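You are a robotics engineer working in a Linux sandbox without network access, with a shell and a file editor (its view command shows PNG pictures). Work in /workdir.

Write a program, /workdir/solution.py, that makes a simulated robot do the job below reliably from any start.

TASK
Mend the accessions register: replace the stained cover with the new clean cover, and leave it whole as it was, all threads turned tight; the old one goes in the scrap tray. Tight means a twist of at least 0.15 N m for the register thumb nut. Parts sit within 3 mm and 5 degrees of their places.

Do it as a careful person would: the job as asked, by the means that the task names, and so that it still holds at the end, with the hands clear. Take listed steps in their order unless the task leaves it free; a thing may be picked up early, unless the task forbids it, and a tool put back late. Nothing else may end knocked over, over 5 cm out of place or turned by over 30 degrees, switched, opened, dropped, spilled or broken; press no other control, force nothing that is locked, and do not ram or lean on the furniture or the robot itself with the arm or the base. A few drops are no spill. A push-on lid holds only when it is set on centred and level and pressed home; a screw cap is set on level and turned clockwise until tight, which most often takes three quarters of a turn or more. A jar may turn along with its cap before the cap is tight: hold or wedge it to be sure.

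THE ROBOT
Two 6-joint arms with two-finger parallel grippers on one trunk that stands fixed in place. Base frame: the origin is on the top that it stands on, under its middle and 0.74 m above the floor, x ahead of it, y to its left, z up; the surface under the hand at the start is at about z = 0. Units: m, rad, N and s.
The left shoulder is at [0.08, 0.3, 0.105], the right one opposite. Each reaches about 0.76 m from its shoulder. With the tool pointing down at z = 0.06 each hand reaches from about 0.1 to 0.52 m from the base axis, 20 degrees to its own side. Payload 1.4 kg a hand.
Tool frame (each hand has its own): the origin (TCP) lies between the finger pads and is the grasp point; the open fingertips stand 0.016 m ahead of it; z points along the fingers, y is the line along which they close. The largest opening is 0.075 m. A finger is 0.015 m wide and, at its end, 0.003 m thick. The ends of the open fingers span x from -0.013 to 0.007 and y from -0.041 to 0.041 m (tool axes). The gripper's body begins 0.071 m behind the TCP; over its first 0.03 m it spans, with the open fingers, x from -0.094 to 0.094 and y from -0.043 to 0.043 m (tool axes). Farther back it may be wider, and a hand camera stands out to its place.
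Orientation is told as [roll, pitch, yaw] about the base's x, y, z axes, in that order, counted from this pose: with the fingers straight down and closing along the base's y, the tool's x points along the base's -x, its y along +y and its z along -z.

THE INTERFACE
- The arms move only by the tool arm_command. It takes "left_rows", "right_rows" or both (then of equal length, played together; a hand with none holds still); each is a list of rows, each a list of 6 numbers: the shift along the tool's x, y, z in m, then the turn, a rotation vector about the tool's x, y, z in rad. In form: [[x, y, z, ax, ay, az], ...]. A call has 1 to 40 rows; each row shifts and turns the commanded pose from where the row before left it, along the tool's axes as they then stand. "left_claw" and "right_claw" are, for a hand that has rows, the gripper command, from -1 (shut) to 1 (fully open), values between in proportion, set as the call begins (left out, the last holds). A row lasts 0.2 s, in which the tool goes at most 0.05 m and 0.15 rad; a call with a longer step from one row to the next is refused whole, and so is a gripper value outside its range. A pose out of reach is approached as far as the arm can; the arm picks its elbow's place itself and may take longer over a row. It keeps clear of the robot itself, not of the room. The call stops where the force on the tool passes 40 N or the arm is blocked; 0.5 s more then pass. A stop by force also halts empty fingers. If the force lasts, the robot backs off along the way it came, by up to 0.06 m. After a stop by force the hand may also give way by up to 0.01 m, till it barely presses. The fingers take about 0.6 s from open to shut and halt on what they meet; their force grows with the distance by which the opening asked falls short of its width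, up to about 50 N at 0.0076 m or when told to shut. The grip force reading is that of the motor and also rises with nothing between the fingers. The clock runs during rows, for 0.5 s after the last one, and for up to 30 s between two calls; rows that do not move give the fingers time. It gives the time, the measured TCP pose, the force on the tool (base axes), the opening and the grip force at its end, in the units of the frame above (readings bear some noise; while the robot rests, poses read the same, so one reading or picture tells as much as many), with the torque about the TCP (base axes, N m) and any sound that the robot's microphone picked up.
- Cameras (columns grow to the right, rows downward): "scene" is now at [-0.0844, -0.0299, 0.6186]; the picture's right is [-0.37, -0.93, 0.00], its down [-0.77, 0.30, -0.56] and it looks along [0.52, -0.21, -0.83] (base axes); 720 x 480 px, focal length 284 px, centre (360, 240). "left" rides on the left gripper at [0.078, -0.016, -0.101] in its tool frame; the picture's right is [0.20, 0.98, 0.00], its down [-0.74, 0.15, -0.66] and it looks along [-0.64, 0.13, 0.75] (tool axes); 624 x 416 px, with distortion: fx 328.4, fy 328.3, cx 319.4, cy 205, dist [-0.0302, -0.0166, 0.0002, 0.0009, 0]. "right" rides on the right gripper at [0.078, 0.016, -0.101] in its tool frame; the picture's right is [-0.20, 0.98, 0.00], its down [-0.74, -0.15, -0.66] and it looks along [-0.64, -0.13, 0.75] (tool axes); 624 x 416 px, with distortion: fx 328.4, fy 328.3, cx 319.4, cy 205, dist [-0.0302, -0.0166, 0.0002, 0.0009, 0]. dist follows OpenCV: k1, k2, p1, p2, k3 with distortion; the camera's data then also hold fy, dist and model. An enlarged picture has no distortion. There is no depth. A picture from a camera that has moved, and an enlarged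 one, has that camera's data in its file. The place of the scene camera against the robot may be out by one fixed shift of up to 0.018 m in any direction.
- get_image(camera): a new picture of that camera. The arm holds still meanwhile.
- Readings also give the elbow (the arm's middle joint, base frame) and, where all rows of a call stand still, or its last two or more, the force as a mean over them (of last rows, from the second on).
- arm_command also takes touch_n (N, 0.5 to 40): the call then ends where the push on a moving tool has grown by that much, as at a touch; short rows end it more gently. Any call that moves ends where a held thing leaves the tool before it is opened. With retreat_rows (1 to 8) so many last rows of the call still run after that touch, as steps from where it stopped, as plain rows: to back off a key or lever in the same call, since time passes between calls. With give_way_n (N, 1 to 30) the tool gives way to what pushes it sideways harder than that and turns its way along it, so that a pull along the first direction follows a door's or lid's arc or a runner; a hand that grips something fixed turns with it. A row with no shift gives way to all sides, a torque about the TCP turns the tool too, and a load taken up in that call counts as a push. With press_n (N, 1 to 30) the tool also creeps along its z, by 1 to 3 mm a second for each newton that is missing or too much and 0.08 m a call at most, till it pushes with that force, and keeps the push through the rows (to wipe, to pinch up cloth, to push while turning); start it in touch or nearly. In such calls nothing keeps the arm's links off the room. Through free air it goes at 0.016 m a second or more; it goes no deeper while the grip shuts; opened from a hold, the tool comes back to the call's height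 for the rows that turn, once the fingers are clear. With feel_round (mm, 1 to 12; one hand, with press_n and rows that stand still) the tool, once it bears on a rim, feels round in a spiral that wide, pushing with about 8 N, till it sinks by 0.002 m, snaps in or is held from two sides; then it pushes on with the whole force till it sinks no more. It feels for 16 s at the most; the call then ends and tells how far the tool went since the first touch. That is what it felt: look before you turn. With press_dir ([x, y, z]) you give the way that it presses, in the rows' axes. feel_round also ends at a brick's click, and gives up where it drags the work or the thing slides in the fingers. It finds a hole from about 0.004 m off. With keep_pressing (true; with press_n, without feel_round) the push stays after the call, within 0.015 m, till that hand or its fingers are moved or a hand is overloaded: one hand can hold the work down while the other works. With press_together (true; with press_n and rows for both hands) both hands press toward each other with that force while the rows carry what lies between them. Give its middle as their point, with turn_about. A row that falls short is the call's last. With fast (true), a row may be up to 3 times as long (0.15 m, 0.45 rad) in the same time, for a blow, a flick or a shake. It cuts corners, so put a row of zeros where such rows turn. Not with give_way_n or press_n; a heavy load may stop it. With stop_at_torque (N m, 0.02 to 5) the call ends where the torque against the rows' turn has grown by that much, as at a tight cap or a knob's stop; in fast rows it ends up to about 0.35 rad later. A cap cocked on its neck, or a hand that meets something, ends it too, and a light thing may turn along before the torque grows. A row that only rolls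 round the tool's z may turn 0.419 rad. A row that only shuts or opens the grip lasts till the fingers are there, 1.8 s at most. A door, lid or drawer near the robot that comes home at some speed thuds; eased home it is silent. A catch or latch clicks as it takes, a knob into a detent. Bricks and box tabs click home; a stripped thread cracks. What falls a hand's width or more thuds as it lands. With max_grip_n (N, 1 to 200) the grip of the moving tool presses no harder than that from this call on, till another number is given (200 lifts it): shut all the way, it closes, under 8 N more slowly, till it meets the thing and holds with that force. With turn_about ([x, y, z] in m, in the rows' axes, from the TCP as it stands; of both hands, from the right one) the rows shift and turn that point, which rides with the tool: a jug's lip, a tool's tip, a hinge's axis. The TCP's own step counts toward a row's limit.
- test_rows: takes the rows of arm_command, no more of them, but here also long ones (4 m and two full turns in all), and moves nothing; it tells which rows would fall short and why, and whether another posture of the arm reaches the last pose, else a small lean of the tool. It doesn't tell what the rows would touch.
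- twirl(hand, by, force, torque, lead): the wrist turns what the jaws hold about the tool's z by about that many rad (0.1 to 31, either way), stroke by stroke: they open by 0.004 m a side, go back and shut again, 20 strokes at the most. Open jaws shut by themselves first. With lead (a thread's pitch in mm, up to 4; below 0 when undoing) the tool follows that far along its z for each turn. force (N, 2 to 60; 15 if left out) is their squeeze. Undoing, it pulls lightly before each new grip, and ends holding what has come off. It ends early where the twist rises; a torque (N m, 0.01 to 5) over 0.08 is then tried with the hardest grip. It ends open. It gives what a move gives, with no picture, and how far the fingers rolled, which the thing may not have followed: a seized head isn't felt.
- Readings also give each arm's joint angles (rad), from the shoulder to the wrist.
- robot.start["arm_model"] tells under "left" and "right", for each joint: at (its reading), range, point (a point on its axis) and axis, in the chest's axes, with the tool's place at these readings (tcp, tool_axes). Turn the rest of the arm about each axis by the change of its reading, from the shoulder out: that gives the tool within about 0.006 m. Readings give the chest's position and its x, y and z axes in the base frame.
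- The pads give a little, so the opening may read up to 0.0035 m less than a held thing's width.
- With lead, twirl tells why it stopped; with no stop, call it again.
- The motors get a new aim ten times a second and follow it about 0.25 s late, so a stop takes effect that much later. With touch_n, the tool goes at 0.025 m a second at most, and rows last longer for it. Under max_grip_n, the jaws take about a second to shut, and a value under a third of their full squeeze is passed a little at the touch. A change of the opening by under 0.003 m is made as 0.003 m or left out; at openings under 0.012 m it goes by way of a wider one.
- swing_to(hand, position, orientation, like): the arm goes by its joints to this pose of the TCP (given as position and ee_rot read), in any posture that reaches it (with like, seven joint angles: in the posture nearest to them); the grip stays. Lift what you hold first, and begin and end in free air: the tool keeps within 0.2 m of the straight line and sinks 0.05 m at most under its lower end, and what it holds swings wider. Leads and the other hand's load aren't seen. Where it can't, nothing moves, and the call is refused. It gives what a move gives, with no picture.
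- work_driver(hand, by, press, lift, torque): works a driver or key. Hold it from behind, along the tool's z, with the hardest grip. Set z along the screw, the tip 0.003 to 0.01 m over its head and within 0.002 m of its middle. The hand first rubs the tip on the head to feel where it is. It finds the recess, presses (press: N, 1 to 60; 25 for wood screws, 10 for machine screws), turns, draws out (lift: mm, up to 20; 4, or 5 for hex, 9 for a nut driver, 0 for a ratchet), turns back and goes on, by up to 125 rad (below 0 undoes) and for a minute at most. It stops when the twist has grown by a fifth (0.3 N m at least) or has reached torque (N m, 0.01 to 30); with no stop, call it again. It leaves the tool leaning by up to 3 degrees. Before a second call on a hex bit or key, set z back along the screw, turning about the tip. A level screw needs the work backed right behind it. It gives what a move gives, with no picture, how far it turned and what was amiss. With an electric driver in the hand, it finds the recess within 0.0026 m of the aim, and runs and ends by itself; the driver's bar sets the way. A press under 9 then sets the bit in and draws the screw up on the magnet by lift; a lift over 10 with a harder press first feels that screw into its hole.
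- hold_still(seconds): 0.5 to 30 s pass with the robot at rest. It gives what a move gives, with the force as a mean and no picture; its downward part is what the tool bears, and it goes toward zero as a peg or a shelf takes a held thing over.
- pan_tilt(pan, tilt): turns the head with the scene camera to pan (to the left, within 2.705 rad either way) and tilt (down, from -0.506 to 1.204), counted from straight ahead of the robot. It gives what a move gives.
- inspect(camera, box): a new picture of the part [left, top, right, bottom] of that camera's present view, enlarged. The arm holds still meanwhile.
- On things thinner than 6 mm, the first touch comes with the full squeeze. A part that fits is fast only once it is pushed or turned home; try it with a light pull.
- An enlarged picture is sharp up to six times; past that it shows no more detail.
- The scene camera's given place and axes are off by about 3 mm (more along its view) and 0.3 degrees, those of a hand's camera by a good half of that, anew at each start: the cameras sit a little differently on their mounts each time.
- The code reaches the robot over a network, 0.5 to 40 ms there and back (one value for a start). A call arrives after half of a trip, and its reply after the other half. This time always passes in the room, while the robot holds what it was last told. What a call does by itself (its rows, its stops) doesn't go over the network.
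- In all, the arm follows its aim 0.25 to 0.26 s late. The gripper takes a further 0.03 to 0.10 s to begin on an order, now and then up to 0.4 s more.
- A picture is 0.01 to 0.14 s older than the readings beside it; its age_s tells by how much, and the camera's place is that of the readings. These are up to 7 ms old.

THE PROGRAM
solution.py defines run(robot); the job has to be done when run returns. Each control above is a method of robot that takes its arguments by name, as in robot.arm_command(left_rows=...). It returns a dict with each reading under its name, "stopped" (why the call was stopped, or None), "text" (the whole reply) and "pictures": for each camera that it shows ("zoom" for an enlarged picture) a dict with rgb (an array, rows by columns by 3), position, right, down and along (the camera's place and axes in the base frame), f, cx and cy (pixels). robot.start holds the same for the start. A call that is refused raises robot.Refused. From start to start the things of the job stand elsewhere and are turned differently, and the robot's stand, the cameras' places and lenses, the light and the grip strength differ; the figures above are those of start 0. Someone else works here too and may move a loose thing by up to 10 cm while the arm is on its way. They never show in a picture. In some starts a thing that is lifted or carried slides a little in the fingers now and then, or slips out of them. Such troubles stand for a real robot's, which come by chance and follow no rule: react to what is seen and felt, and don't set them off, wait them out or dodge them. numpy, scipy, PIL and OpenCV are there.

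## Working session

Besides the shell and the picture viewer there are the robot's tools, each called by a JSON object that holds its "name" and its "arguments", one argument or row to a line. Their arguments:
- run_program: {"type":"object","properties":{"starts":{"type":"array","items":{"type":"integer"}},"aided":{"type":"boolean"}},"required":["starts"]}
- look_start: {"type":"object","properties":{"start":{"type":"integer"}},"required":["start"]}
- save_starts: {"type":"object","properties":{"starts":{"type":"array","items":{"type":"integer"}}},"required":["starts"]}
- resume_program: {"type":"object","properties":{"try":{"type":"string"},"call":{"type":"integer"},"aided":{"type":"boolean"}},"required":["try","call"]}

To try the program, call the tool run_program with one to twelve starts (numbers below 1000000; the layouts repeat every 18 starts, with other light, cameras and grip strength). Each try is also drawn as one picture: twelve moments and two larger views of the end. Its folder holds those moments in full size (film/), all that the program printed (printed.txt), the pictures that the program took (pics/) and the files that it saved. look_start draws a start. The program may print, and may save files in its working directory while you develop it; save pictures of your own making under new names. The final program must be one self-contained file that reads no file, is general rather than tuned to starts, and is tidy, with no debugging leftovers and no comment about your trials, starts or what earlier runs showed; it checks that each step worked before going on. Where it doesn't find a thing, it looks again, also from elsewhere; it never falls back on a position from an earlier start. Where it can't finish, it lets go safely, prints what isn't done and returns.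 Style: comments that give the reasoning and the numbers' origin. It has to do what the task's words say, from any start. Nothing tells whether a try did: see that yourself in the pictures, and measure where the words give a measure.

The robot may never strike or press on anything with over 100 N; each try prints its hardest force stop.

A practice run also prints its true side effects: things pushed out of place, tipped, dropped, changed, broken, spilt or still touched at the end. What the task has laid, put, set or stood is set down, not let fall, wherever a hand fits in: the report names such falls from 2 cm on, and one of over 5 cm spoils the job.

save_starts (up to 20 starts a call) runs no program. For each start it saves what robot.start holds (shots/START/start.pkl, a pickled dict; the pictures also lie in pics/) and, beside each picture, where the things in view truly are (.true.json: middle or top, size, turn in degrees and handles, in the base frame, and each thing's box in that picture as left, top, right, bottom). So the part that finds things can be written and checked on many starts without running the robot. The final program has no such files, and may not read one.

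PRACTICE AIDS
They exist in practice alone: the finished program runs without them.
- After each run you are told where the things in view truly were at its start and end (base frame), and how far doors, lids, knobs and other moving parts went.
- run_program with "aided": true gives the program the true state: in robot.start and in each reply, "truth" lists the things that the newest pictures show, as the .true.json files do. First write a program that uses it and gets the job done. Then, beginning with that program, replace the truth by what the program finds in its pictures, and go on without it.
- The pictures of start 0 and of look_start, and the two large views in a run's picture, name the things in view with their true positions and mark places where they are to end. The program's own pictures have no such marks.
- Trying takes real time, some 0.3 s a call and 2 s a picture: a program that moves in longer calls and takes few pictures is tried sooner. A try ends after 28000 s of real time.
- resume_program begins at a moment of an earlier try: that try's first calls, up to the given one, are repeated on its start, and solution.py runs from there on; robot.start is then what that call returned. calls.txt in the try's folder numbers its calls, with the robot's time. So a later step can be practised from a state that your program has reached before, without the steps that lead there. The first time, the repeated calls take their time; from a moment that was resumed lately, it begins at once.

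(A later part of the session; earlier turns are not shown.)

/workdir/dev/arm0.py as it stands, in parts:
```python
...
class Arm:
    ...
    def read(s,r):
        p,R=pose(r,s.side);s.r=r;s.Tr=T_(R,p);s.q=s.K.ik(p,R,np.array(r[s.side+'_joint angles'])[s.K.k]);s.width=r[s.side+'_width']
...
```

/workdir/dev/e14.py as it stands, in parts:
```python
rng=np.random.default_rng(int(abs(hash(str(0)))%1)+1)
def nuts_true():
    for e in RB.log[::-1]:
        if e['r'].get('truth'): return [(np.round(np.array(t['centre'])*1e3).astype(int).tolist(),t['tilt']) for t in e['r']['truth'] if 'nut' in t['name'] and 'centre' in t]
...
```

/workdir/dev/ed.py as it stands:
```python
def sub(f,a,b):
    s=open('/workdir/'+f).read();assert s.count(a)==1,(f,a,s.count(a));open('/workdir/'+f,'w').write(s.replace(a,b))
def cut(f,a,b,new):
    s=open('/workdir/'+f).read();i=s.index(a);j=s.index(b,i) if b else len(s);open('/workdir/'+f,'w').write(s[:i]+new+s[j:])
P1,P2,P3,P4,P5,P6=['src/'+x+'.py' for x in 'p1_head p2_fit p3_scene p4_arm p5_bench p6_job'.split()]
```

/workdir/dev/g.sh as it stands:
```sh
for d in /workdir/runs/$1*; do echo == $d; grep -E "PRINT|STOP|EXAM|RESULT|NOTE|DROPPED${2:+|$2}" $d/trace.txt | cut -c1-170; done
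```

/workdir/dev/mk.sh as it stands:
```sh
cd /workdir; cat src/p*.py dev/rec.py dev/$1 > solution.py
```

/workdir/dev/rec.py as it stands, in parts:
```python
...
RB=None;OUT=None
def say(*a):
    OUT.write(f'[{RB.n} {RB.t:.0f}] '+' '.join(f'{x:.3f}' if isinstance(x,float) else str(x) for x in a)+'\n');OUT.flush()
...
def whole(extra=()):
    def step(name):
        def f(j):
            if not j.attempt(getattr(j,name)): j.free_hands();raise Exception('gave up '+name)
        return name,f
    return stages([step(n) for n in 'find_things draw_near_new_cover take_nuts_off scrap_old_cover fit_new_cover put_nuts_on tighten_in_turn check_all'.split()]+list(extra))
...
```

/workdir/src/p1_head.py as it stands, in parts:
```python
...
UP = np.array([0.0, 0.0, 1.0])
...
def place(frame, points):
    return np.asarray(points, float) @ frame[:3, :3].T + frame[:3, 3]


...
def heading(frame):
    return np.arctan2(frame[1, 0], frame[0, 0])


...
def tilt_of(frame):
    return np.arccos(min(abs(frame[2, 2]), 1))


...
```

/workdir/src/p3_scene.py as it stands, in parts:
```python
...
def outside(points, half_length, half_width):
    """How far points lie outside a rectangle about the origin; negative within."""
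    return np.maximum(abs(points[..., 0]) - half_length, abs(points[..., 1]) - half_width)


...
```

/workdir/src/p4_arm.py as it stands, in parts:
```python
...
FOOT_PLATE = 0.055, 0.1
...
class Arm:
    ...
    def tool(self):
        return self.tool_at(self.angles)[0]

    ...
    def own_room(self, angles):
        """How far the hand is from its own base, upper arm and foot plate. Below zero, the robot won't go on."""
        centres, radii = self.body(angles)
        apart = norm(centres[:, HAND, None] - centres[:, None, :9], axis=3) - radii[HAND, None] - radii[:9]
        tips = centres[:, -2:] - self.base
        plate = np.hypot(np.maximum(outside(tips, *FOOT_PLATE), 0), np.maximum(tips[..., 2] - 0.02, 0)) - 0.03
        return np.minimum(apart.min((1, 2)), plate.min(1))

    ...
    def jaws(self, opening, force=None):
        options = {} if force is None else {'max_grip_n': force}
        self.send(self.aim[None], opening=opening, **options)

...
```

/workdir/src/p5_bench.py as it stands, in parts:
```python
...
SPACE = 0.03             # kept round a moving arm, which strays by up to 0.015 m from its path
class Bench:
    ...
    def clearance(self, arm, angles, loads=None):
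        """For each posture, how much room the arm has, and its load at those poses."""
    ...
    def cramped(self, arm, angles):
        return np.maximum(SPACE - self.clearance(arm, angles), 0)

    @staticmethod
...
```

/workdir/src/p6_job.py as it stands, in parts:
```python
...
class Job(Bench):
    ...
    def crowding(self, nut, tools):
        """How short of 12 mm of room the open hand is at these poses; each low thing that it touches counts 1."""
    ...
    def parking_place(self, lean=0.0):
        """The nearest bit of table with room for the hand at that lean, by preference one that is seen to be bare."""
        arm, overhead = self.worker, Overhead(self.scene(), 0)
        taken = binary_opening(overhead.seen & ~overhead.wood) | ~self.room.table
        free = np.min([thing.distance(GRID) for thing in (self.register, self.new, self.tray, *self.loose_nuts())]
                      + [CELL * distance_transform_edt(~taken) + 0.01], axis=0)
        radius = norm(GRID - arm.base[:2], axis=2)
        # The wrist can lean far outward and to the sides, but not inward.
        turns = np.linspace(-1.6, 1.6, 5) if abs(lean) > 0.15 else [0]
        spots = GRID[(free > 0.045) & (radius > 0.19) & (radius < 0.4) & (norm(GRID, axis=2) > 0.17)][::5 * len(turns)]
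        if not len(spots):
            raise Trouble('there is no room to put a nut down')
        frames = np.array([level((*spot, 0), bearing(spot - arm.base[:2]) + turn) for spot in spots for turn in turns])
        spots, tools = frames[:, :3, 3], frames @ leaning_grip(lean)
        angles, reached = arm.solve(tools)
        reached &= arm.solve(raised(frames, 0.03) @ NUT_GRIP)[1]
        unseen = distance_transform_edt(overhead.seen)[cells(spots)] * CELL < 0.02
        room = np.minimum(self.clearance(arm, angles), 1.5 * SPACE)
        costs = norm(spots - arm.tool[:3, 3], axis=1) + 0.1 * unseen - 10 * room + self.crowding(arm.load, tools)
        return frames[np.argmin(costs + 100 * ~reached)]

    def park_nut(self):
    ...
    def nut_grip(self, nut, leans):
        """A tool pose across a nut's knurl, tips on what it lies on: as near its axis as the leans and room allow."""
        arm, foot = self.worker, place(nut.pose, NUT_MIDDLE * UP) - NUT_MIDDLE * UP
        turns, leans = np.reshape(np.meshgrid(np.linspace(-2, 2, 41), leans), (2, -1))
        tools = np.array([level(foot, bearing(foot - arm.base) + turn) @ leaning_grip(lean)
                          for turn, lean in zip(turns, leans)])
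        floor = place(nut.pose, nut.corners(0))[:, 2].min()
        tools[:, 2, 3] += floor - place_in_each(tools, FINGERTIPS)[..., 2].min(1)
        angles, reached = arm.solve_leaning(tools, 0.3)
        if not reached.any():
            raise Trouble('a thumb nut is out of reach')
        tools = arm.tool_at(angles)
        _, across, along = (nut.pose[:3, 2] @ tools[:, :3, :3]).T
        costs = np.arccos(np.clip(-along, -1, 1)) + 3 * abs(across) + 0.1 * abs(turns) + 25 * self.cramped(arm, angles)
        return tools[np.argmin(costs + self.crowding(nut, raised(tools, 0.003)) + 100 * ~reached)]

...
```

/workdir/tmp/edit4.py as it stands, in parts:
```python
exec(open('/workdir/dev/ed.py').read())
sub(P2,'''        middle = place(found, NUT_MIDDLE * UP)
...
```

View /workdir/runs/039_start2/film.png

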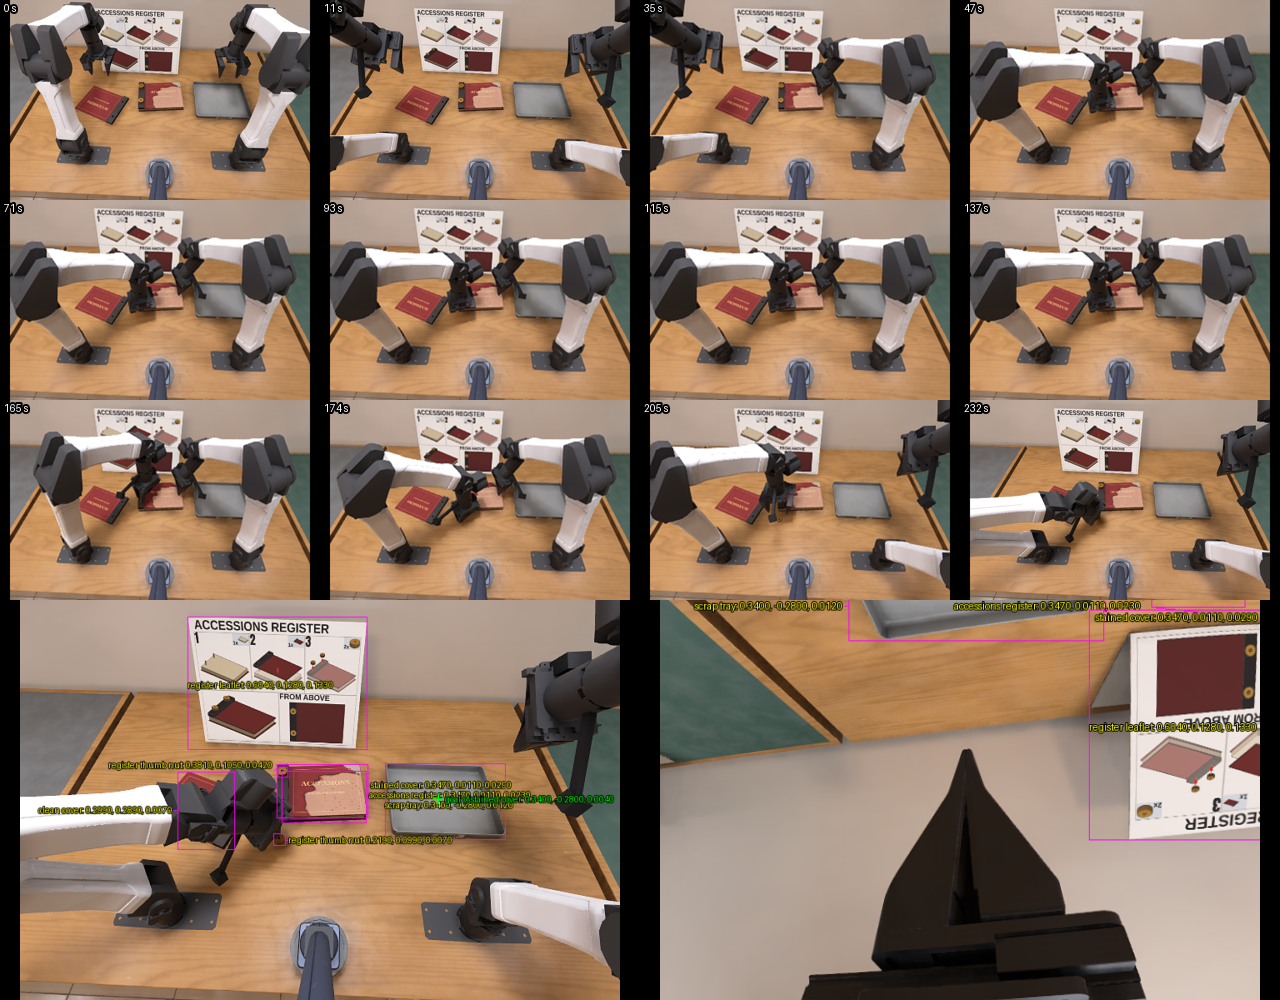

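```bash
cd /workdir; cat > tmp/edit5.py <<'E'
exec(open('/workdir/dev/ed.py').read())
cut(P4,"        tips = centres[:, -2:] - self.base","        return np.minimum(apart.min((1, 2)), plate.min(1))",'''        ends = centres[:, [-5, -2, -1]] - self.base          # the camera and the fingertips
        plate = np.hypot(np.maximum(outside(ends, *FOOT_PLATE), 0), np.maximum(ends[..., 2] - 0.02, 0))
        plate -= (0.065, 0.03, 0.03)
''')
sub(P5,'''        return np.maximum(SPACE - self.clearance(arm, angles), 0)
''','''        """A cost for each posture with less room than is wanted; a prohibitive one where there is none."""
        room = self.clearance(arm, angles)
        return 25 * np.maximum(SPACE - room, 0) + 10 * (room < 0.005)
''')
s=open('/workdir/'+P6).read().replace('25 * self.cramped','self.cramped');open('/workdir/'+P6,'w').write(s)
sub(P6,'''        room = np.minimum(self.clearance(arm, angles), 1.5 * SPACE)
        costs = norm(spots - arm.tool[:3, 3], axis=1) + 0.1 * unseen - 10 * room + self.crowding(arm.load, tools)
        return frames[np.argmin(costs + 100 * ~reached)]
''','''        room = np.minimum(self.clearance(arm, angles), 1.5 * SPACE)
        costs = norm(spots - arm.tool[:3, 3], axis=1) + 0.1 * unseen - 10 * room + self.crowding(arm.load, tools)
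        return frames[np.argmin(costs + 10 * (room < 0.005) + 100 * ~reached)]
''')
E
python tmp/edit5.py; python dev/plan.py 2>&1 | cut -c1-200 | md5sum;  python dev/plan.py 2>&1 | grep -E "FAIL|slide|via"
python - <<'E'
s=open('/workdir/dev/e14.py').read()
s=s[s.index('def nuts_true'):s.index('FLIP=')]+'''
DROPS={}
_ml=Job.move_load
def _ml2(s,arm,goal):
    key=arm.load.name;n=DROPS.setdefault(key,[0,0]);n[0]+=1
    rng=np.random.default_rng([n[0],len(key),int(abs(RB.start['right_position'][0])*1e4),int(abs(RB.start['left_position'][0])*1e4)])
    if n[1]>=(1 if 'nut' in key else 2) or rng.random()>(.2 if 'nut' in key else .7 if n[1]==0 else .4): return _ml(s,arm,goal)
    n[1]+=1;share=rng.uniform(.15,1)
    def follow(path,**o):
        del arm.follow;k=max(int(share*len(path)),2);arm.follow(path[:k]);arm.jaws(.05);say('DROPPED',key,k,len(path));return False
    arm.follow=follow
    try: _ml(s,arm,goal)
    finally: arm.__dict__.pop('follow',None)
Job.move_load=_ml2
_sv=Job.survey
def _sv2(s,things):
    try: _sv(s,things)
    finally:
        if any(n[1] for n in DROPS.values()) and s.new.pose is not None:
            T={t['name']:t for t in RB.last.get('truth',[]) if 'centre' in t}
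            say('SURVEY',*['%s est %s %d t%d true %s %s t%s;'%(c.name[:5],(place(c.pose,.007*UP)*1e3).round().astype(int),np.degrees(heading(c.pose)),np.degrees(tilt_of(c.pose)),*((np.round(np.array(T[c.name]['centre'])*1e3).astype(int),T[c.name]['yaw'],T[c.name]['tilt']) if c.name in T else '???')) for c in (s.old,s.new) if c in things])
Job.survey=_sv2
def go(): whole()
'''
open('/workdir/dev/e15.py','w').write(s)
E
bash dev/mk.sh e15.py
```

```text
497dbe2713449ad050b277d0bf4503f4  -
2  [r t0.30 y-7 r0.48>0.29 c64 o109] |  [l t0.00 y2 r0.23>0.15 c34 o29 via [0.3  0.33 0.  ] 22] [l t0.00 y-2 r0.16>0.38 c37 o32]
9  [l t0.45 y-9 r0.29>0.52 c38 o90] |  [l t0.30 y-3 r0.16>0.17 c26 o21 via [0.29 0.42 0.  ] 45] [l t0.00 y-2 r0.17>0.32 c37 o32]
10  [r t0.15 y-4 r0.46>0.29 c40 o111] |  slide [0.06 0.  ] at [0. 0.] [l t0.00 y-2 r0.17>0.35 c32 o40]
12  [r t0.15 y-4 r0.41>0.29 c79 o116] |  slide [0.06 0.  ] at [0. 0.] [l t0.00 y2 r0.19>0.33 c32 o39]
13  [l t0.00 y-2 r0.40>0.37 c44 o102] |  slide [-0.11  0.05] at [0. 0.] [l t0.00 y-2 r0.47>0.38 c118 o113]
14  [l t0.30 y-7 r0.25>0.50 c28 o106] |  [l t0.00 y2 r0.20>0.16 c36 o31 via [0.27 0.43 0.  ] 45] [l t0.00 y-2 r0.16>0.29 c24 o19]
16  [l t0.00 y-2 r0.38>0.39 c56 o104 via [ 0.34 -0.02  0.02] -113] [r t0.00 y2 r0.48>0.29 c57 o89] |  [l t0.00 y-2 r0.19>0.38 c60 o57]
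17  [l t0.00 y-2 r0.41>0.37 c44 o112] |  slide [-0.09  0.  ] at [0. 0.] [l t0.15 y-4 r0.48>0.36 c104 o138]
```

{"name": "run_program", "arguments": {
  "starts": [124,125,122,110,1,6,9,13],
  "aided": true
}}

```text
start 124: the program ran to its end; ended at 698 s after 300 calls; force stops 0; side effects: none; picture: runs/040_start124/film.png
truly, at the start (base frame, m): accessions register middle [0.367, 0.05, 0.023], turned -113.0 degrees; clean cover middle [0.301, 0.319, 0.007], turned -41.0 degrees; register thumb nut middle [0.364, 0.15, 0.042], turned -113.0 degrees; register thumb nut middle [0.442, 0.117, 0.042], turned -113.0 degrees; stained cover middle [0.367, 0.05, 0.029], turned -113.0 degrees; scrap tray top [0.34, -0.28, 0.004], turned -90.0 degrees; scrap tray middle [0.34, -0.28, 0.012], turned -90.0 degrees; register leaflet middle [0.604, 0.173, 0.133], turned -89.0 degrees
truly, at the end (base frame, m): accessions register middle [0.368, 0.05, 0.023], turned -114.0 degrees; clean cover middle [0.301, 0.319, 0.007], turned -41.0 degrees; register thumb nut middle [0.282, 0.163, 0.007], turned -20.0 degrees; register thumb nut middle [0.431, 0.158, 0.007], turned -32.0 degrees; stained cover middle [0.343, -0.2, 0.031], turned 152.0 degrees; scrap tray top [0.34, -0.28, 0.004], turned -90.0 degrees; scrap tray middle [0.34, -0.28, 0.012], turned -90.0 degrees; register leaflet middle [0.604, 0.173, 0.133], turned -89.0 degrees
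Trouble: the thumb nut has slipped or was stopped on its way
Trouble: the stained cover has slipped or was stopped on its way
Trouble: the scrap tray cannot be found
Trouble: the scrap tray cannot be found
Trouble: the scrap tray cannot be found
Trouble: the scrap tray cannot be found
Trouble: the scrap tray cannot be found
Trouble: the scrap tray cannot be found
Trouble: the scrap tray cannot be found
ack (most recent call last):
  File "solution.py", line 2179, in run
    try: go()
    def go(): whole()
  File "solution.py", line 2201, in whole
    return stages([step(n) for n in 'find_things draw_near_new_cover take_nuts_off scrap_old_cover fit_new_cover put_nuts_on tighten_in_turn check_all
  File "solution.py", line 2174, in stages
  File "solution.py", line 2199, in f
    if not j.attempt(getattr(j,name)): j.free_hands();raise Exception('gave up '+name)
Exception: gave up scrap_old_cover

start 125: the program ran to its end; ended at 1369 s after 619 calls; force stops 0; side effects: none; picture: runs/040_start125/film.png
truly, at the start (base frame, m): accessions register middle [0.36, 0.19, 0.023], turned 172.0 degrees; clean cover middle [0.531, 0.451, 0.007], turned -113.0 degrees; register thumb nut middle [0.456, 0.219, 0.042], turned 172.0 degrees; register thumb nut middle [0.445, 0.136, 0.042], turned 172.0 degrees; stained cover middle [0.36, 0.19, 0.029], turned 172.0 degrees; scrap tray top [0.184, -0.085, 0.004], turned -135.0 degrees; scrap tray middle [0.184, -0.085, 0.012], turned -135.0 degrees; register leaflet middle [0.706, 0.079, 0.133], turned -129.0 degrees
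truly, at the end (base frame, m): accessions register middle [0.365, 0.19, 0.023], turned 171.0 degrees; clean cover middle [0.366, 0.192, 0.029], turned 171.0 degrees; register thumb nut middle [0.461, 0.218, 0.042], turned 67.0 degrees; register thumb nut middle [0.449, 0.135, 0.042], turned -18.0 degrees; stained cover middle [0.175, -0.093, 0.011], turned -136.0 degrees; scrap tray top [0.184, -0.085, 0.004], turned -135.0 degrees; scrap tray middle [0.184, -0.085, 0.012], turned -135.0 degrees
Trouble: the clean cover has slipped or was stopped on its way
Trouble: the clean cover has slipped or was stopped on its way
Trouble: the thumb nut has slipped or was stopped on its way

start 122: the program ran to its end; ended at 1352 s after 645 calls; force stops 0; side effects: none; picture: runs/040_start122/film.png
truly, at the start (base frame, m): accessions register middle [0.294, 0.078, 0.023], turned -82.0 degrees; clean cover middle [0.27, 0.35, 0.007], turned 85.0 degrees; register thumb nut middle [0.24, 0.162, 0.042], turned -82.0 degrees; register thumb nut middle [0.323, 0.173, 0.042], turned -82.0 degrees; stained cover middle [0.294, 0.078, 0.029], turned -82.0 degrees; scrap tray top [0.29, -0.23, 0.004], turned -90.0 degrees; scrap tray middle [0.29, -0.23, 0.012], turned -90.0 degrees; register leaflet middle [0.554, 0.155, 0.133], turned -88.0 degrees
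truly, at the end (base frame, m): accessions register middle [0.291, 0.075, 0.023], turned -83.0 degrees; clean cover middle [0.289, 0.075, 0.029], turned -83.0 degrees; register thumb nut middle [0.238, 0.16, 0.042], turned 141.0 degrees; register thumb nut middle [0.321, 0.171, 0.042], turned -44.0 degrees; stained cover middle [0.296, -0.224, 0.011], turned 90.0 degrees; scrap tray top [0.29, -0.23, 0.004], turned -90.0 degrees; scrap tray middle [0.29, -0.23, 0.012], turned -90.0 degrees; register leaflet middle [0.555, 0.155, 0.133], turned -88.0 degrees
Trouble: the thumb nut has slipped or was stopped on its way
Trouble: the stained cover has slipped
Trouble: the stained cover has slipped or was stopped on its way
Trouble: the clean cover has slipped or was stopped on its way
Trouble: the clean cover has slipped or was stopped on its way

start 110: the program ran to its end; ended at 1444 s after 717 calls; force stops 0; side effects: none; picture: runs/040_start110/film.png
truly, at the start (base frame, m): accessions register middle [0.347, 0.01, 0.023], turned -85.0 degrees; clean cover middle [0.299, 0.289, 0.007], turned 69.0 degrees; register thumb nut middle [0.297, 0.097, 0.042], turned -85.0 degrees; register thumb nut middle [0.38, 0.105, 0.042], turned -85.0 degrees; stained cover middle [0.347, 0.01, 0.029], turned -85.0 degrees; scrap tray top [0.34, -0.28, 0.004], turned -90.0 degrees; scrap tray middle [0.34, -0.28, 0.012], turned -90.0 degrees; register leaflet middle [0.604, 0.128, 0.133], turned -91.0 degrees
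truly, at the end (base frame, m): accessions register middle [0.346, 0.012, 0.023], turned -85.0 degrees; clean cover middle [0.345, 0.012, 0.029], turned -85.0 degrees; register thumb nut middle [0.296, 0.098, 0.042], turned -168.0 degrees; register thumb nut middle [0.38, 0.106, 0.042], turned -159.0 degrees; stained cover middle [0.337, -0.29, 0.011], turned -89.0 degrees; scrap tray top [0.34, -0.28, 0.004], turned -90.0 degrees; scrap tray middle [0.34, -0.28, 0.012], turned -90.0 degrees; register leaflet middle [0.604, 0.128, 0.133], turned -91.0 degrees
Trouble: the thumb nut has slipped or was stopped on its way
Trouble: the stained cover has slipped or was stopped on its way
Trouble: the stained cover has slipped or was stopped on its way
Trouble: the clean cover has slipped or was stopped on its way
Trouble: the clean cover has slipped or was stopped on its way

start 1: the program ran to its end; ended at 1370 s after 655 calls; force stops 0; side effects: none; picture: runs/040_start1/film.png
truly, at the start (base frame, m): accessions register middle [0.374, 0.017, 0.023], turned -98.0 degrees; clean cover middle [0.257, 0.302, 0.007], turned 144.0 degrees; register thumb nut middle [0.346, 0.113, 0.042], turned -98.0 degrees; register thumb nut middle [0.429, 0.101, 0.042], turned -98.0 degrees; stained cover middle [0.374, 0.017, 0.029], turned -98.0 degrees; scrap tray top [0.34, -0.28, 0.004], turned -90.0 degrees; scrap tray middle [0.34, -0.28, 0.012], turned -90.0 degrees; register leaflet middle [0.585, 0.136, 0.133], turned -89.0 degrees
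truly, at the end (base frame, m): accessions register middle [0.377, 0.022, 0.023], turned -99.0 degrees; clean cover middle [0.377, 0.022, 0.029], turned -99.0 degrees; register thumb nut middle [0.349, 0.118, 0.042], turned -129.0 degrees; register thumb nut middle [0.432, 0.105, 0.042], turned 160.0 degrees; stained cover middle [0.339, -0.275, 0.011], turned 90.0 degrees; scrap tray top [0.34, -0.28, 0.004], turned -90.0 degrees; scrap tray middle [0.34, -0.28, 0.012], turned -90.0 degrees; register leaflet middle [0.585, 0.136, 0.133], turned -89.0 degrees
Trouble: the stained cover has slipped or was stopped on its way
Trouble: the clean cover has slipped or was stopped on its way
Trouble: the clean cover has slipped or was stopped on its way
Trouble: the thumb nut has slipped or was stopped on its way

start 6: the program ran to its end; ended at 704 s after 216 calls; force stops 0; side effects: none; picture: runs/040_start6/film.png
truly, at the start (base frame, m): accessions register middle [0.367, 0.085, 0.023], turned -131.0 degrees; clean cover middle [0.313, 0.432, 0.007], turned -46.0 degrees; register thumb nut middle [0.395, 0.181, 0.042], turned -131.0 degrees; register thumb nut middle [0.458, 0.126, 0.042], turned -131.0 degrees; stained cover middle [0.367, 0.085, 0.029], turned -131.0 degrees; scrap tray top [0.34, -0.23, 0.004], turned -90.0 degrees; scrap tray middle [0.34, -0.23, 0.012], turned -90.0 degrees; register leaflet middle [0.614, 0.13, 0.133], turned -90.0 degrees
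truly, at the end (base frame, m): 
Trouble: the thumb nut has slipped or was stopped on its way
Trouble: a thumb nut cannot be made out
Trouble: a thumb nut cannot be made out
Trouble: a thumb nut cannot be made out
Trouble: a thumb nut cannot be made out
Trouble: a thumb nut cannot be made out
Trouble: a thumb nut cannot be made out
Trouble: a thumb nut cannot be made out
eback (most recent call last):
  File "solution.py", line 2179, in run
    try: go()
    def go(): whole()
  File "solution.py", line 2201, in whole
    return stages([step(n) for n in 'find_things draw_near_new_cover take_nuts_off scrap_old_cover fit_new_cover put_nuts_on tighten_in_turn check_all
  File "solution.py", line 2174, in stages
  File "solution.py", line 2199, in f
    if not j.attempt(getattr(j,name)): j.free_hands();raise Exception('gave up '+name)
Exception: gave up take_nuts_off

start 9: the program ran to its end; ended at 1420 s after 672 calls; force stops 0; side effects: none; picture: runs/040_start9/film.png
truly, at the start (base frame, m): accessions register middle [0.341, 0.112, 0.023], turned -93.0 degrees; clean cover middle [0.246, 0.377, 0.007], turned 71.0 degrees; register thumb nut middle [0.303, 0.204, 0.042], turned -93.0 degrees; register thumb nut middle [0.387, 0.201, 0.042], turned -93.0 degrees; stained cover middle [0.341, 0.112, 0.029], turned -93.0 degrees; scrap tray top [0.34, -0.23, 0.004], turned -90.0 degrees; scrap tray middle [0.34, -0.23, 0.012], turned -90.0 degrees; register leaflet middle [0.579, 0.176, 0.133], turned -94.0 degrees
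truly, at the end (base frame, m): accessions register middle [0.339, 0.106, 0.023], turned -94.0 degrees; clean cover middle [0.337, 0.106, 0.029], turned -95.0 degrees; register thumb nut middle [0.304, 0.2, 0.042], turned 3.0 degrees; register thumb nut middle [0.387, 0.194, 0.042], turned 92.0 degrees; stained cover middle [0.354, -0.225, 0.011], turned 91.0 degrees; scrap tray top [0.34, -0.23, 0.004], turned -90.0 degrees; scrap tray middle [0.34, -0.23, 0.012], turned -90.0 degrees; register leaflet middle [0.579, 0.176, 0.133], turned -94.0 degrees
Trouble: the stained cover has slipped or was stopped on its way
Trouble: the stained cover has slipped or was stopped on its way
Trouble: the clean cover is not where it was
Trouble: the clean cover has slipped or was stopped on its way
Trouble: the clean cover has slipped or was stopped on its way
Trouble: the thumb nut has slipped or was stopped on its way

start 13: the program ran to its end; ended at 856 s after 411 calls; force stops 0; side effects: none; picture: runs/040_start13/film.png
truly, at the start (base frame, m): accessions register middle [0.374, 0.127, 0.023], turned -144.0 degrees; clean cover middle [0.52, 0.396, 0.007], turned -168.0 degrees; register thumb nut middle [0.423, 0.215, 0.042], turned -144.0 degrees; register thumb nut middle [0.472, 0.147, 0.042], turned -144.0 degrees; stained cover middle [0.374, 0.127, 0.029], turned -144.0 degrees; scrap tray top [0.184, -0.085, 0.004], turned -135.0 degrees; scrap tray middle [0.184, -0.085, 0.012], turned -135.0 degrees; register leaflet middle [0.632, -0.024, 0.133], turned -135.0 degrees
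truly, at the end (base frame, m): accessions register middle [0.439, 0.074, 0.023], turned 175.0 degrees; clean cover middle [0.439, 0.073, 0.029], turned 175.0 degrees; register thumb nut middle [0.345, 0.255, 0.007], turned -31.0 degrees; register thumb nut middle [0.461, 0.287, 0.007], turned -18.0 degrees; stained cover middle [0.184, -0.088, 0.011], turned -137.0 degrees; scrap tray top [0.184, -0.085, 0.004], turned -135.0 degrees; scrap tray middle [0.184, -0.085, 0.012], turned -135.0 degrees
Trouble: the stained cover has slipped or was stopped on its way
Trouble: the stained cover has slipped or was stopped on its way
Trouble: the thumb nut has slipped or was stopped on its way
Trouble: the register is not where it was
Trouble: a thumb nut is out of reach
Trouble: a thumb nut is out of reach
Trouble: a thumb nut is out of reach
Trouble: a thumb nut is out of reach
Trouble: a thumb nut is out of reach
Trouble: a thumb nut is out of reach
aceback (most recent call last):
  File "solution.py", line 2179, in run
    try: go()
    def go(): whole()
  File "solution.py", line 2201, in whole
    return stages([step(n) for n in 'find_things draw_near_new_cover take_nuts_off scrap_old_cover fit_new_cover put_nuts_on tighten_in_turn check_all
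  File "solution.py", line 2174, in stages
  File "solution.py", line 2199, in f
    if not j.attempt(getattr(j,name)): j.free_hands();raise Exception('gave up '+name)
Exception: gave up put_nuts_on
```

```bash
cd /workdir; for s in 124 6 13; do bash dev/g.sh 040_start$s/ 'SURVEY|=====' | grep -v -E 'PRINT (eback|ack|aceback)' | uniq -f3 | head -32; done; ls runs/040_start6/x*
```

```text
== /workdir/runs/040_start124/calls.txt
== /workdir/runs/040_start6/calls.txt
== /workdir/runs/040_start13/calls.txt
runs/040_start6/x101.jpg
runs/040_start6/x121.jpg
runs/040_start6/x140.jpg
runs/040_start6/x159.jpg
runs/040_start6/x178.jpg
runs/040_start6/x197.jpg
runs/040_start6/x216.jpggrep: /workdir/runs/040_start124/calls.txt/trace.txt: Not a directory
grep: /workdir/runs/040_start124/f000.jpg/trace.txt: Not a directory
grep: /workdir/runs/040_start124/f005.jpg/trace.txt: Not a directory
grep: /workdir/runs/040_start124/f006.jpg/trace.txt: Not a directory
grep: /workdir/runs/040_start124/f011.jpg/trace.txt: Not a directory
grep: /workdir/runs/040_start124/f019.jpg/trace.txt: Not a directory
grep: /workdir/runs/040_start124/f021.jpg/trace.txt: Not a directory
grep: /workdir/runs/040_start124/f024.jpg/trace.txt: Not a directory
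grep: /workdir/runs/040_start124/f029.jpg/trace.txt: Not a directory
grep: /workdir/runs/040_start124/f033.jpg/trace.txt: Not a directory
grep: /workdir/runs/040_start124/f037.jpg/trace.txt: Not a directory
grep: /workdir/runs/040_start124/f041.jpg/trace.txt: Not a directory
grep: /workdir/runs/040_start124/f045.jpg/trace.txt: Not a directory
grep: /workdir/runs/040_start124/f049.jpg/trace.txt: Not a directory
grep: /workdir/runs/040_start124/f054.jpg/trace.txt: Not a directory
grep: /workdir/runs/040_start124/f058.jpg/trace.txt: Not a directory
grep: /workdir/runs/040_start124/f062.jpg/trace.txt: Not a directory
grep: /workdir/runs/040_start124/f066.jpg/trace.txt: Not a directory
grep: /workdir/runs/040_start124/f069.jpg/trace.txt: Not a directory
grep: /workdir/runs/040_start124/f072.jpg/trace.txt: Not a directory
grep: /workdir/runs/040_start124/f075.jpg/trace.txt: Not a directory
grep: /workdir/runs/040_start124/f079.jpg/trace.txt: Not a directory
grep: /workdir/runs/040_start124/f082.jpg/trace.txt: Not a directory
grep: /workdir/runs/040_start124/f084.jpg/trace.txt: Not a directory
grep: /workdir/runs/040_start124/f088.jpg/trace.txt: Not a directory
grep: /workdir/runs/040_start124/f092.jpg/trace.txt: Not a directory
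grep: /workdir/runs/040_start124/f097.jpg/trace.txt: Not a directory
grep: /workdir/runs/040_start124/f101.jpg/trace.txt: Not a directory
grep: /workdir/runs/040_start124/f105.jpg/trace.txt: Not a directory
grep: /workdir/runs/040_start124/f109.jpg/trace.txt: Not a directory
grep: /workdir/runs/040_start124/f113.jpg/trace.txt: Not a directory
grep: /workdir/runs/040_start124/f117.jpg/trace.txt: Not a directory
grep: /workdir/runs/040_start124/f121.jpg/trace.txt: Not a directory
grep: /workdir/runs/040_start124/f125.jpg/trace.txt: Not a directory
grep: /workdir/runs/040_start124/f129.jpg/trace.txt: Not a directory
grep: /workdir/runs/040_start124/f132.jpg/trace.txt: Not a directory
grep: /workdir/runs/040_start124/f136.jpg/trace.txt: Not a directory
grep: /workdir/runs/040_start124/f148.jpg/trace.txt: Not a directory
grep: /workdir/runs/040_start124/f149.jpg/trace.txt: Not a directory
grep: /workdir/runs/040_start124/f153.jpg/trace.txt: Not a directory
grep: /workdir/runs/040_start124/f154.jpg/trace.txt: Not a directory
grep: /workdir/runs/040_start124/f157.jpg/trace.txt: Not a directory
grep: /workdir/runs/040_start124/f159.jpg/trace.txt: Not a directory
grep: /workdir/runs/040_start124/f162.jpg/trace.txt: Not a directory
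grep: /workdir/runs/040_start124/f164.jpg/trace.txt: Not a directory
grep: /workdir/runs/040_start124/f166.jpg/trace.txt: Not a directory
grep: /workdir/runs/040_start124/f169.jpg/trace.txt: Not a directory
grep: /workdir/runs/040_start124/f176.jpg/trace.txt: Not a directory
grep: /workdir/runs/040_start124/f178.jpg/trace.txt: Not a directory
grep: /workdir/runs/040_start124/f183.jpg/trace.txt: Not a directory
grep: /workdir/runs/040_start124/f185.jpg/trace.txt: Not a directory
grep: /workdir/runs/040_start124/f188.jpg/trace.txt: Not a directory
grep: /workdir/runs/040_start124/f200.jpg/trace.txt: Not a directory
grep: /workdir/runs/040_start124/f201.jpg/trace.txt: Not a directory
grep: /workdir/runs/040_start124/f202.jpg/trace.txt: Not a directory
grep: /workdir/runs/040_start124/f215.jpg/trace.txt: Not a directory
grep: /workdir/runs/040_start124/f216.jpg/trace.txt: Not a directory
grep: /workdir/runs/040_start124/f217.jpg/trace.txt: Not a directory
grep: /workdir/runs/040_start124/f230.jpg/trace.txt: Not a directory
grep: /workdir/runs/040_start124/f231.jpg/trace.txt: Not a directory
grep: /workdir/runs/040_start124/f232.jpg/trace.txt: Not a directory
grep: /workdir/runs/040_start124/f245.jpg/trace.txt: Not a directory
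grep: /workdir/runs/040_start124/f246.jpg/trace.txt: Not a directory
grep: /workdir/runs/040_start124/f247.jpg/trace.txt: Not a directory
grep: /workdir/runs/040_start124/f260.jpg/trace.txt: Not a directory
grep: /workdir/runs/040_start124/f261.jpg/trace.txt: Not a directory
grep: /workdir/runs/040_start124/f262.jpg/trace.txt: Not a directory
grep: /workdir/runs/040_start124/f275.jpg/trace.txt: Not a directory
grep: /workdir/runs/040_start124/f276.jpg/trace.txt: Not a directory
grep: /workdir/runs/040_start124/f277.jpg/trace.txt: Not a directory
grep: /workdir/runs/040_start124/f290.jpg/trace.txt: Not a directory
grep: /workdir/runs/040_start124/f291.jpg/trace.txt: Not a directory
grep: /workdir/runs/040_start124/f292.jpg/trace.txt: Not a directory
grep: /workdir/runs/040_start124/film/trace.txt: No such file or directory
grep: /workdir/runs/040_start124/film.png/trace.txt: Not a directory
grep: /workdir/runs/040_start124/log.pkl/trace.txt: Not a directory
grep: /workdir/runs/040_start124/pics/trace.txt: No such file or directory
grep: /workdir/runs/040_start124/printed.txt/trace.txt: Not a directory
grep: /workdir/runs/040_start124/solution.py/trace.txt: Not a directory
grep: /workdir/runs/040_start124/trace.txt/trace.txt: Not a directory
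grep: /workdir/runs/040_start6/calls.txt/trace.txt: Not a directory
grep: /workdir/runs/040_start6/f000.jpg/trace.txt: Not a directory
grep: /workdir/runs/040_start6/f005.jpg/trace.txt: Not a directory
grep: /workdir/runs/040_start6/f006.jpg/trace.txt: Not a directory
grep: /workdir/runs/040_start6/f011.jpg/trace.txt: Not a directory
grep: /workdir/runs/040_start6/f019.jpg/trace.txt: Not a directory
grep: /workdir/runs/040_start6/f021.jpg/trace.txt: Not a directory
grep: /workdir/runs/040_start6/f026.jpg/trace.txt: Not a directory
grep: /workdir/runs/040_start6/f030.jpg/trace.txt: Not a directory
grep: /workdir/runs/040_start6/f034.jpg/trace.txt: Not a directory
grep: /workdir/runs/040_start6/f038.jpg/trace.txt: Not a directory
grep: /workdir/runs/040_start6/f042.jpg/trace.txt: Not a directory
grep: /workdir/runs/040_start6/f048.jpg/trace.txt: Not a directory
grep: /workdir/runs/040_start6/f052.jpg/trace.txt: Not a directory
grep: /workdir/runs/040_start6/f056.jpg/trace.txt: Not a directory
grep: /workdir/runs/040_start6/f060.jpg/trace.txt: Not a directory
grep: /workdir/runs/040_start6/f064.jpg/trace.txt: Not a directory
grep: /workdir/runs/040_start6/f068.jpg/trace.txt: Not a directory
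grep: /workdir/runs/040_start6/f071.jpg/trace.txt: Not a directory
grep: /workdir/runs/040_start6/f075.jpg/trace.txt: Not a directory
grep: /workdir/runs/040_start6/f087.jpg/trace.txt: Not a directory
grep: /workdir/runs/040_start6/f088.jpg/trace.txt: Not a directory
grep: /workdir/runs/040_start6/f107.jpg/trace.txt: Not a directory
grep: /workdir/runs/040_start6/f108.jpg/trace.txt: Not a directory
grep: /workdir/runs/040_start6/f126.jpg/trace.txt: Not a directory
grep: /workdir/runs/040_start6/f127.jpg/trace.txt: Not a directory
grep: /workdir/runs/040_start6/f145.jpg/trace.txt: Not a directory
grep: /workdir/runs/040_start6/f146.jpg/trace.txt: Not a directory
grep: /workdir/runs/040_start6/f164.jpg/trace.txt: Not a directory
grep: /workdir/runs/040_start6/f165.jpg/trace.txt: Not a directory
grep: /workdir/runs/040_start6/f183.jpg/trace.txt: Not a directory
grep: /workdir/runs/040_start6/f184.jpg/trace.txt: Not a directory
grep: /workdir/runs/040_start6/f202.jpg/trace.txt: Not a directory
grep: /workdir/runs/040_start6/f203.jpg/trace.txt: Not a directory
grep: /workdir/runs/040_start6/film/trace.txt: No such file or directory
grep: /workdir/runs/040_start6/film.png/trace.txt: Not a directory
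grep: /workdir/runs/040_start6/log.pkl/trace.txt: Not a directory
grep: /workdir/runs/040_start6/pics/trace.txt: No such file or directory
grep: /workdir/runs/040_start6/printed.txt/trace.txt: Not a directory
grep: /workdir/runs/040_start6/solution.py/trace.txt: Not a directory
grep: /workdir/runs/040_start6/trace.txt/trace.txt: Not a directory
grep: /workdir/runs/040_start6/views101.pkl/trace.txt: Not a directory
grep: /workdir/runs/040_start6/views121.pkl/trace.txt: Not a directory
grep: /workdir/runs/040_start6/views140.pkl/trace.txt: Not a directory
grep: /workdir/runs/040_start6/views159.pkl/trace.txt: Not a directory
grep: /workdir/runs/040_start6/views178.pkl/trace.txt: Not a directory
grep: /workdir/runs/040_start6/views197.pkl/trace.txt: Not a directory
grep: /workdir/runs/040_start6/views216.pkl/trace.txt: Not a directory
grep: /workdir/runs/040_start6/x101.jpg/trace.txt: Not a directory
grep: /workdir/runs/040_start6/x121.jpg/trace.txt: Not a directory
grep: /workdir/runs/040_start6/x140.jpg/trace.txt: Not a directory
grep: /workdir/runs/040_start6/x159.jpg/trace.txt: Not a directory
grep: /workdir/runs/040_start6/x178.jpg/trace.txt: Not a directory
grep: /workdir/runs/040_start6/x197.jpg/trace.txt: Not a directory
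grep: /workdir/runs/040_start6/x216.jpg/trace.txt: Not a directory
grep: /workdir/runs/040_start13/calls.txt/trace.txt: Not a directory
grep: /workdir/runs/040_start13/f000.jpg/trace.txt: Not a directory
grep: /workdir/runs/040_start13/f005.jpg/trace.txt: Not a directory
grep: /workdir/runs/040_start13/f006.jpg/trace.txt: Not a directory
grep: /workdir/runs/040_start13/f010.jpg/trace.txt: Not a directory
grep: /workdir/runs/040_start13/f012.jpg/trace.txt: Not a directory
grep: /workdir/runs/040_start13/f017.jpg/trace.txt: Not a directory
grep: /workdir/runs/040_start13/f020.jpg/trace.txt: Not a directory
grep: /workdir/runs/040_start13/f022.jpg/trace.txt: Not a directory
grep: /workdir/runs/040_start13/f026.jpg/trace.txt: Not a directory
grep: /workdir/runs/040_start13/f031.jpg/trace.txt: Not a directory
grep: /workdir/runs/040_start13/f040.jpg/trace.txt: Not a directory
grep: /workdir/runs/040_start13/f042.jpg/trace.txt: Not a directory
grep: /workdir/runs/040_start13/f045.jpg/trace.txt: Not a directory
grep: /workdir/runs/040_start13/f049.jpg/trace.txt: Not a directory
grep: /workdir/runs/040_start13/f054.jpg/trace.txt: Not a directory
grep: /workdir/runs/040_start13/f058.jpg/trace.txt: Not a directory
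grep: /workdir/runs/040_start13/f062.jpg/trace.txt: Not a directory
grep: /workdir/runs/040_start13/f066.jpg/trace.txt: Not a directory
grep: /workdir/runs/040_start13/f071.jpg/trace.txt: Not a directory
grep: /workdir/runs/040_start13/f075.jpg/trace.txt: Not a directory
grep: /workdir/runs/040_start13/f079.jpg/trace.txt: Not a directory
grep: /workdir/runs/040_start13/f083.jpg/trace.txt: Not a directory
grep: /workdir/runs/040_start13/f087.jpg/trace.txt: Not a directory
grep: /workdir/runs/040_start13/f090.jpg/trace.txt: Not a directory
grep: /workdir/runs/040_start13/f093.jpg/trace.txt: Not a directory
grep: /workdir/runs/040_start13/f096.jpg/trace.txt: Not a directory
grep: /workdir/runs/040_start13/f100.jpg/trace.txt: Not a directory
grep: /workdir/runs/040_start13/f103.jpg/trace.txt: Not a directory
grep: /workdir/runs/040_start13/f105.jpg/trace.txt: Not a directory
grep: /workdir/runs/040_start13/f110.jpg/trace.txt: Not a directory
grep: /workdir/runs/040_start13/f114.jpg/trace.txt: Not a directory
grep: /workdir/runs/040_start13/f118.jpg/trace.txt: Not a directory
grep: /workdir/runs/040_start13/f122.jpg/trace.txt: Not a directory
grep: /workdir/runs/040_start13/f126.jpg/trace.txt: Not a directory
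grep: /workdir/runs/040_start13/f130.jpg/trace.txt: Not a directory
grep: /workdir/runs/040_start13/f134.jpg/trace.txt: Not a directory
grep: /workdir/runs/040_start13/f138.jpg/trace.txt: Not a directory
grep: /workdir/runs/040_start13/f144.jpg/trace.txt: Not a directory
grep: /workdir/runs/040_start13/f150.jpg/trace.txt: Not a directory
grep: /workdir/runs/040_start13/f154.jpg/trace.txt: Not a directory
grep: /workdir/runs/040_start13/f157.jpg/trace.txt: Not a directory
grep: /workdir/runs/040_start13/f160.jpg/trace.txt: Not a directory
grep: /workdir/runs/040_start13/f163.jpg/trace.txt: Not a directory
grep: /workdir/runs/040_start13/f167.jpg/trace.txt: Not a directory
grep: /workdir/runs/040_start13/f175.jpg/trace.txt: Not a directory
grep: /workdir/runs/040_start13/f176.jpg/trace.txt: Not a directory
grep: /workdir/runs/040_start13/f179.jpg/trace.txt: Not a directory
grep: /workdir/runs/040_start13/f181.jpg/trace.txt: Not a directory
grep: /workdir/runs/040_start13/f186.jpg/trace.txt: Not a directory
grep: /workdir/runs/040_start13/f188.jpg/trace.txt: Not a directory
grep: /workdir/runs/040_start13/f191.jpg/trace.txt: Not a directory
grep: /workdir/runs/040_start13/f194.jpg/trace.txt: Not a directory
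grep: /workdir/runs/040_start13/f204.jpg/trace.txt: Not a directory
grep: /workdir/runs/040_start13/f205.jpg/trace.txt: Not a directory
grep: /workdir/runs/040_start13/f206.jpg/trace.txt: Not a directory
grep: /workdir/runs/040_start13/f209.jpg/trace.txt: Not a directory
grep: /workdir/runs/040_start13/f210.jpg/trace.txt: Not a directory
grep: /workdir/runs/040_start13/f211.jpg/trace.txt: Not a directory
grep: /workdir/runs/040_start13/f214.jpg/trace.txt: Not a directory
grep: /workdir/runs/040_start13/f216.jpg/trace.txt: Not a directory
grep: /workdir/runs/040_start13/f219.jpg/trace.txt: Not a directory
grep: /workdir/runs/040_start13/f221.jpg/trace.txt: Not a directory
grep: /workdir/runs/040_start13/f224.jpg/trace.txt: Not a directory
grep: /workdir/runs/040_start13/f227.jpg/trace.txt: Not a directory
grep: /workdir/runs/040_start13/f235.jpg/trace.txt: Not a directory
grep: /workdir/runs/040_start13/f236.jpg/trace.txt: Not a directory
grep: /workdir/runs/040_start13/f237.jpg/trace.txt: Not a directory
grep: /workdir/runs/040_start13/f240.jpg/trace.txt: Not a directory
grep: /workdir/runs/040_start13/f241.jpg/trace.txt: Not a directory
grep: /workdir/runs/040_start13/f242.jpg/trace.txt: Not a directory
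grep: /workdir/runs/040_start13/f245.jpg/trace.txt: Not a directory
grep: /workdir/runs/040_start13/f247.jpg/trace.txt: Not a directory
grep: /workdir/runs/040_start13/f250.jpg/trace.txt: Not a directory
grep: /workdir/runs/040_start13/f252.jpg/trace.txt: Not a directory
grep: /workdir/runs/040_start13/f254.jpg/trace.txt: Not a directory
grep: /workdir/runs/040_start13/f258.jpg/trace.txt: Not a directory
grep: /workdir/runs/040_start13/f265.jpg/trace.txt: Not a directory
grep: /workdir/runs/040_start13/f266.jpg/trace.txt: Not a directory
grep: /workdir/runs/040_start13/f267.jpg/trace.txt: Not a directory
grep: /workdir/runs/040_start13/f271.jpg/trace.txt: Not a directory
grep: /workdir/runs/040_start13/f273.jpg/trace.txt: Not a directory
grep: /workdir/runs/040_start13/f279.jpg/trace.txt: Not a directory
grep: /workdir/runs/040_start13/f281.jpg/trace.txt: Not a directory
grep: /workdir/runs/040_start13/f283.jpg/trace.txt: Not a directory
grep: /workdir/runs/040_start13/f284.jpg/trace.txt: Not a directory
grep: /workdir/runs/040_start13/f294.jpg/trace.txt: Not a directory
grep: /workdir/runs/040_start13/f299.jpg/trace.txt: Not a directory
grep: /workdir/runs/040_start13/f303.jpg/trace.txt: Not a directory
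grep: /workdir/runs/040_start13/f308.jpg/trace.txt: Not a directory
grep: /workdir/runs/040_start13/f316.jpg/trace.txt: Not a directory
grep: /workdir/runs/040_start13/f318.jpg/trace.txt: Not a directory
grep: /workdir/runs/040_start13/f321.jpg/trace.txt: Not a directory
grep: /workdir/runs/040_start13/f325.jpg/trace.txt: Not a directory
grep: /workdir/runs/040_start13/f338.jpg/trace.txt: Not a directory
grep: /workdir/runs/040_start13/f339.jpg/trace.txt: Not a directory
grep: /workdir/runs/040_start13/f345.jpg/trace.txt: Not a directory
grep: /workdir/runs/040_start13/f349.jpg/trace.txt: Not a directory
grep: /workdir/runs/040_start13/f357.jpg/trace.txt: Not a directory
grep: /workdir/runs/040_start13/f359.jpg/trace.txt: Not a directory
grep: /workdir/runs/040_start13/f366.jpg/trace.txt: Not a directory
grep: /workdir/runs/040_start13/f369.jpg/trace.txt: Not a directory
grep: /workdir/runs/040_start13/f370.jpg/trace.txt: Not a directory
grep: /workdir/runs/040_start13/f371.jpg/trace.txt: Not a directory
grep: /workdir/runs/040_start13/f375.jpg/trace.txt: Not a directory
grep: /workdir/runs/040_start13/f378.jpg/trace.txt: Not a directory
grep: /workdir/runs/040_start13/f382.jpg/trace.txt: Not a directory
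grep: /workdir/runs/040_start13/f389.jpg/trace.txt: Not a directory
grep: /workdir/runs/040_start13/f390.jpg/trace.txt: Not a directory
grep: /workdir/runs/040_start13/f394.jpg/trace.txt: Not a directory
grep: /workdir/runs/040_start13/f395.jpg/trace.txt: Not a directory
grep: /workdir/runs/040_start13/f398.jpg/trace.txt: Not a directory
grep: /workdir/runs/040_start13/f399.jpg/trace.txt: Not a directory
grep: /workdir/runs/040_start13/f402.jpg/trace.txt: Not a directory
grep: /workdir/runs/040_start13/f403.jpg/trace.txt: Not a directory
grep: /workdir/runs/040_start13/f406.jpg/trace.txt: Not a directory
grep: /workdir/runs/040_start13/f407.jpg/trace.txt: Not a directory
grep: /workdir/runs/040_start13/f410.jpg/trace.txt: Not a directory
grep: /workdir/runs/040_start13/f411.jpg/trace.txt: Not a directory
grep: /workdir/runs/040_start13/film/trace.txt: No such file or directory
grep: /workdir/runs/040_start13/film.png/trace.txt: Not a directory
grep: /workdir/runs/040_start13/log.pkl/trace.txt: Not a directory
grep: /workdir/runs/040_start13/pics/trace.txt: No such file or directory
grep: /workdir/runs/040_start13/printed.txt/trace.txt: Not a directory
grep: /workdir/runs/040_start13/solution.py/trace.txt: Not a directory
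grep: /workdir/runs/040_start13/trace.txt/trace.txt: Not a directory
grep: /workdir/runs/040_start13/views344.pkl/trace.txt: Not a directory
grep: /workdir/runs/040_start13/x344.jpg/trace.txt: Not a directory
```

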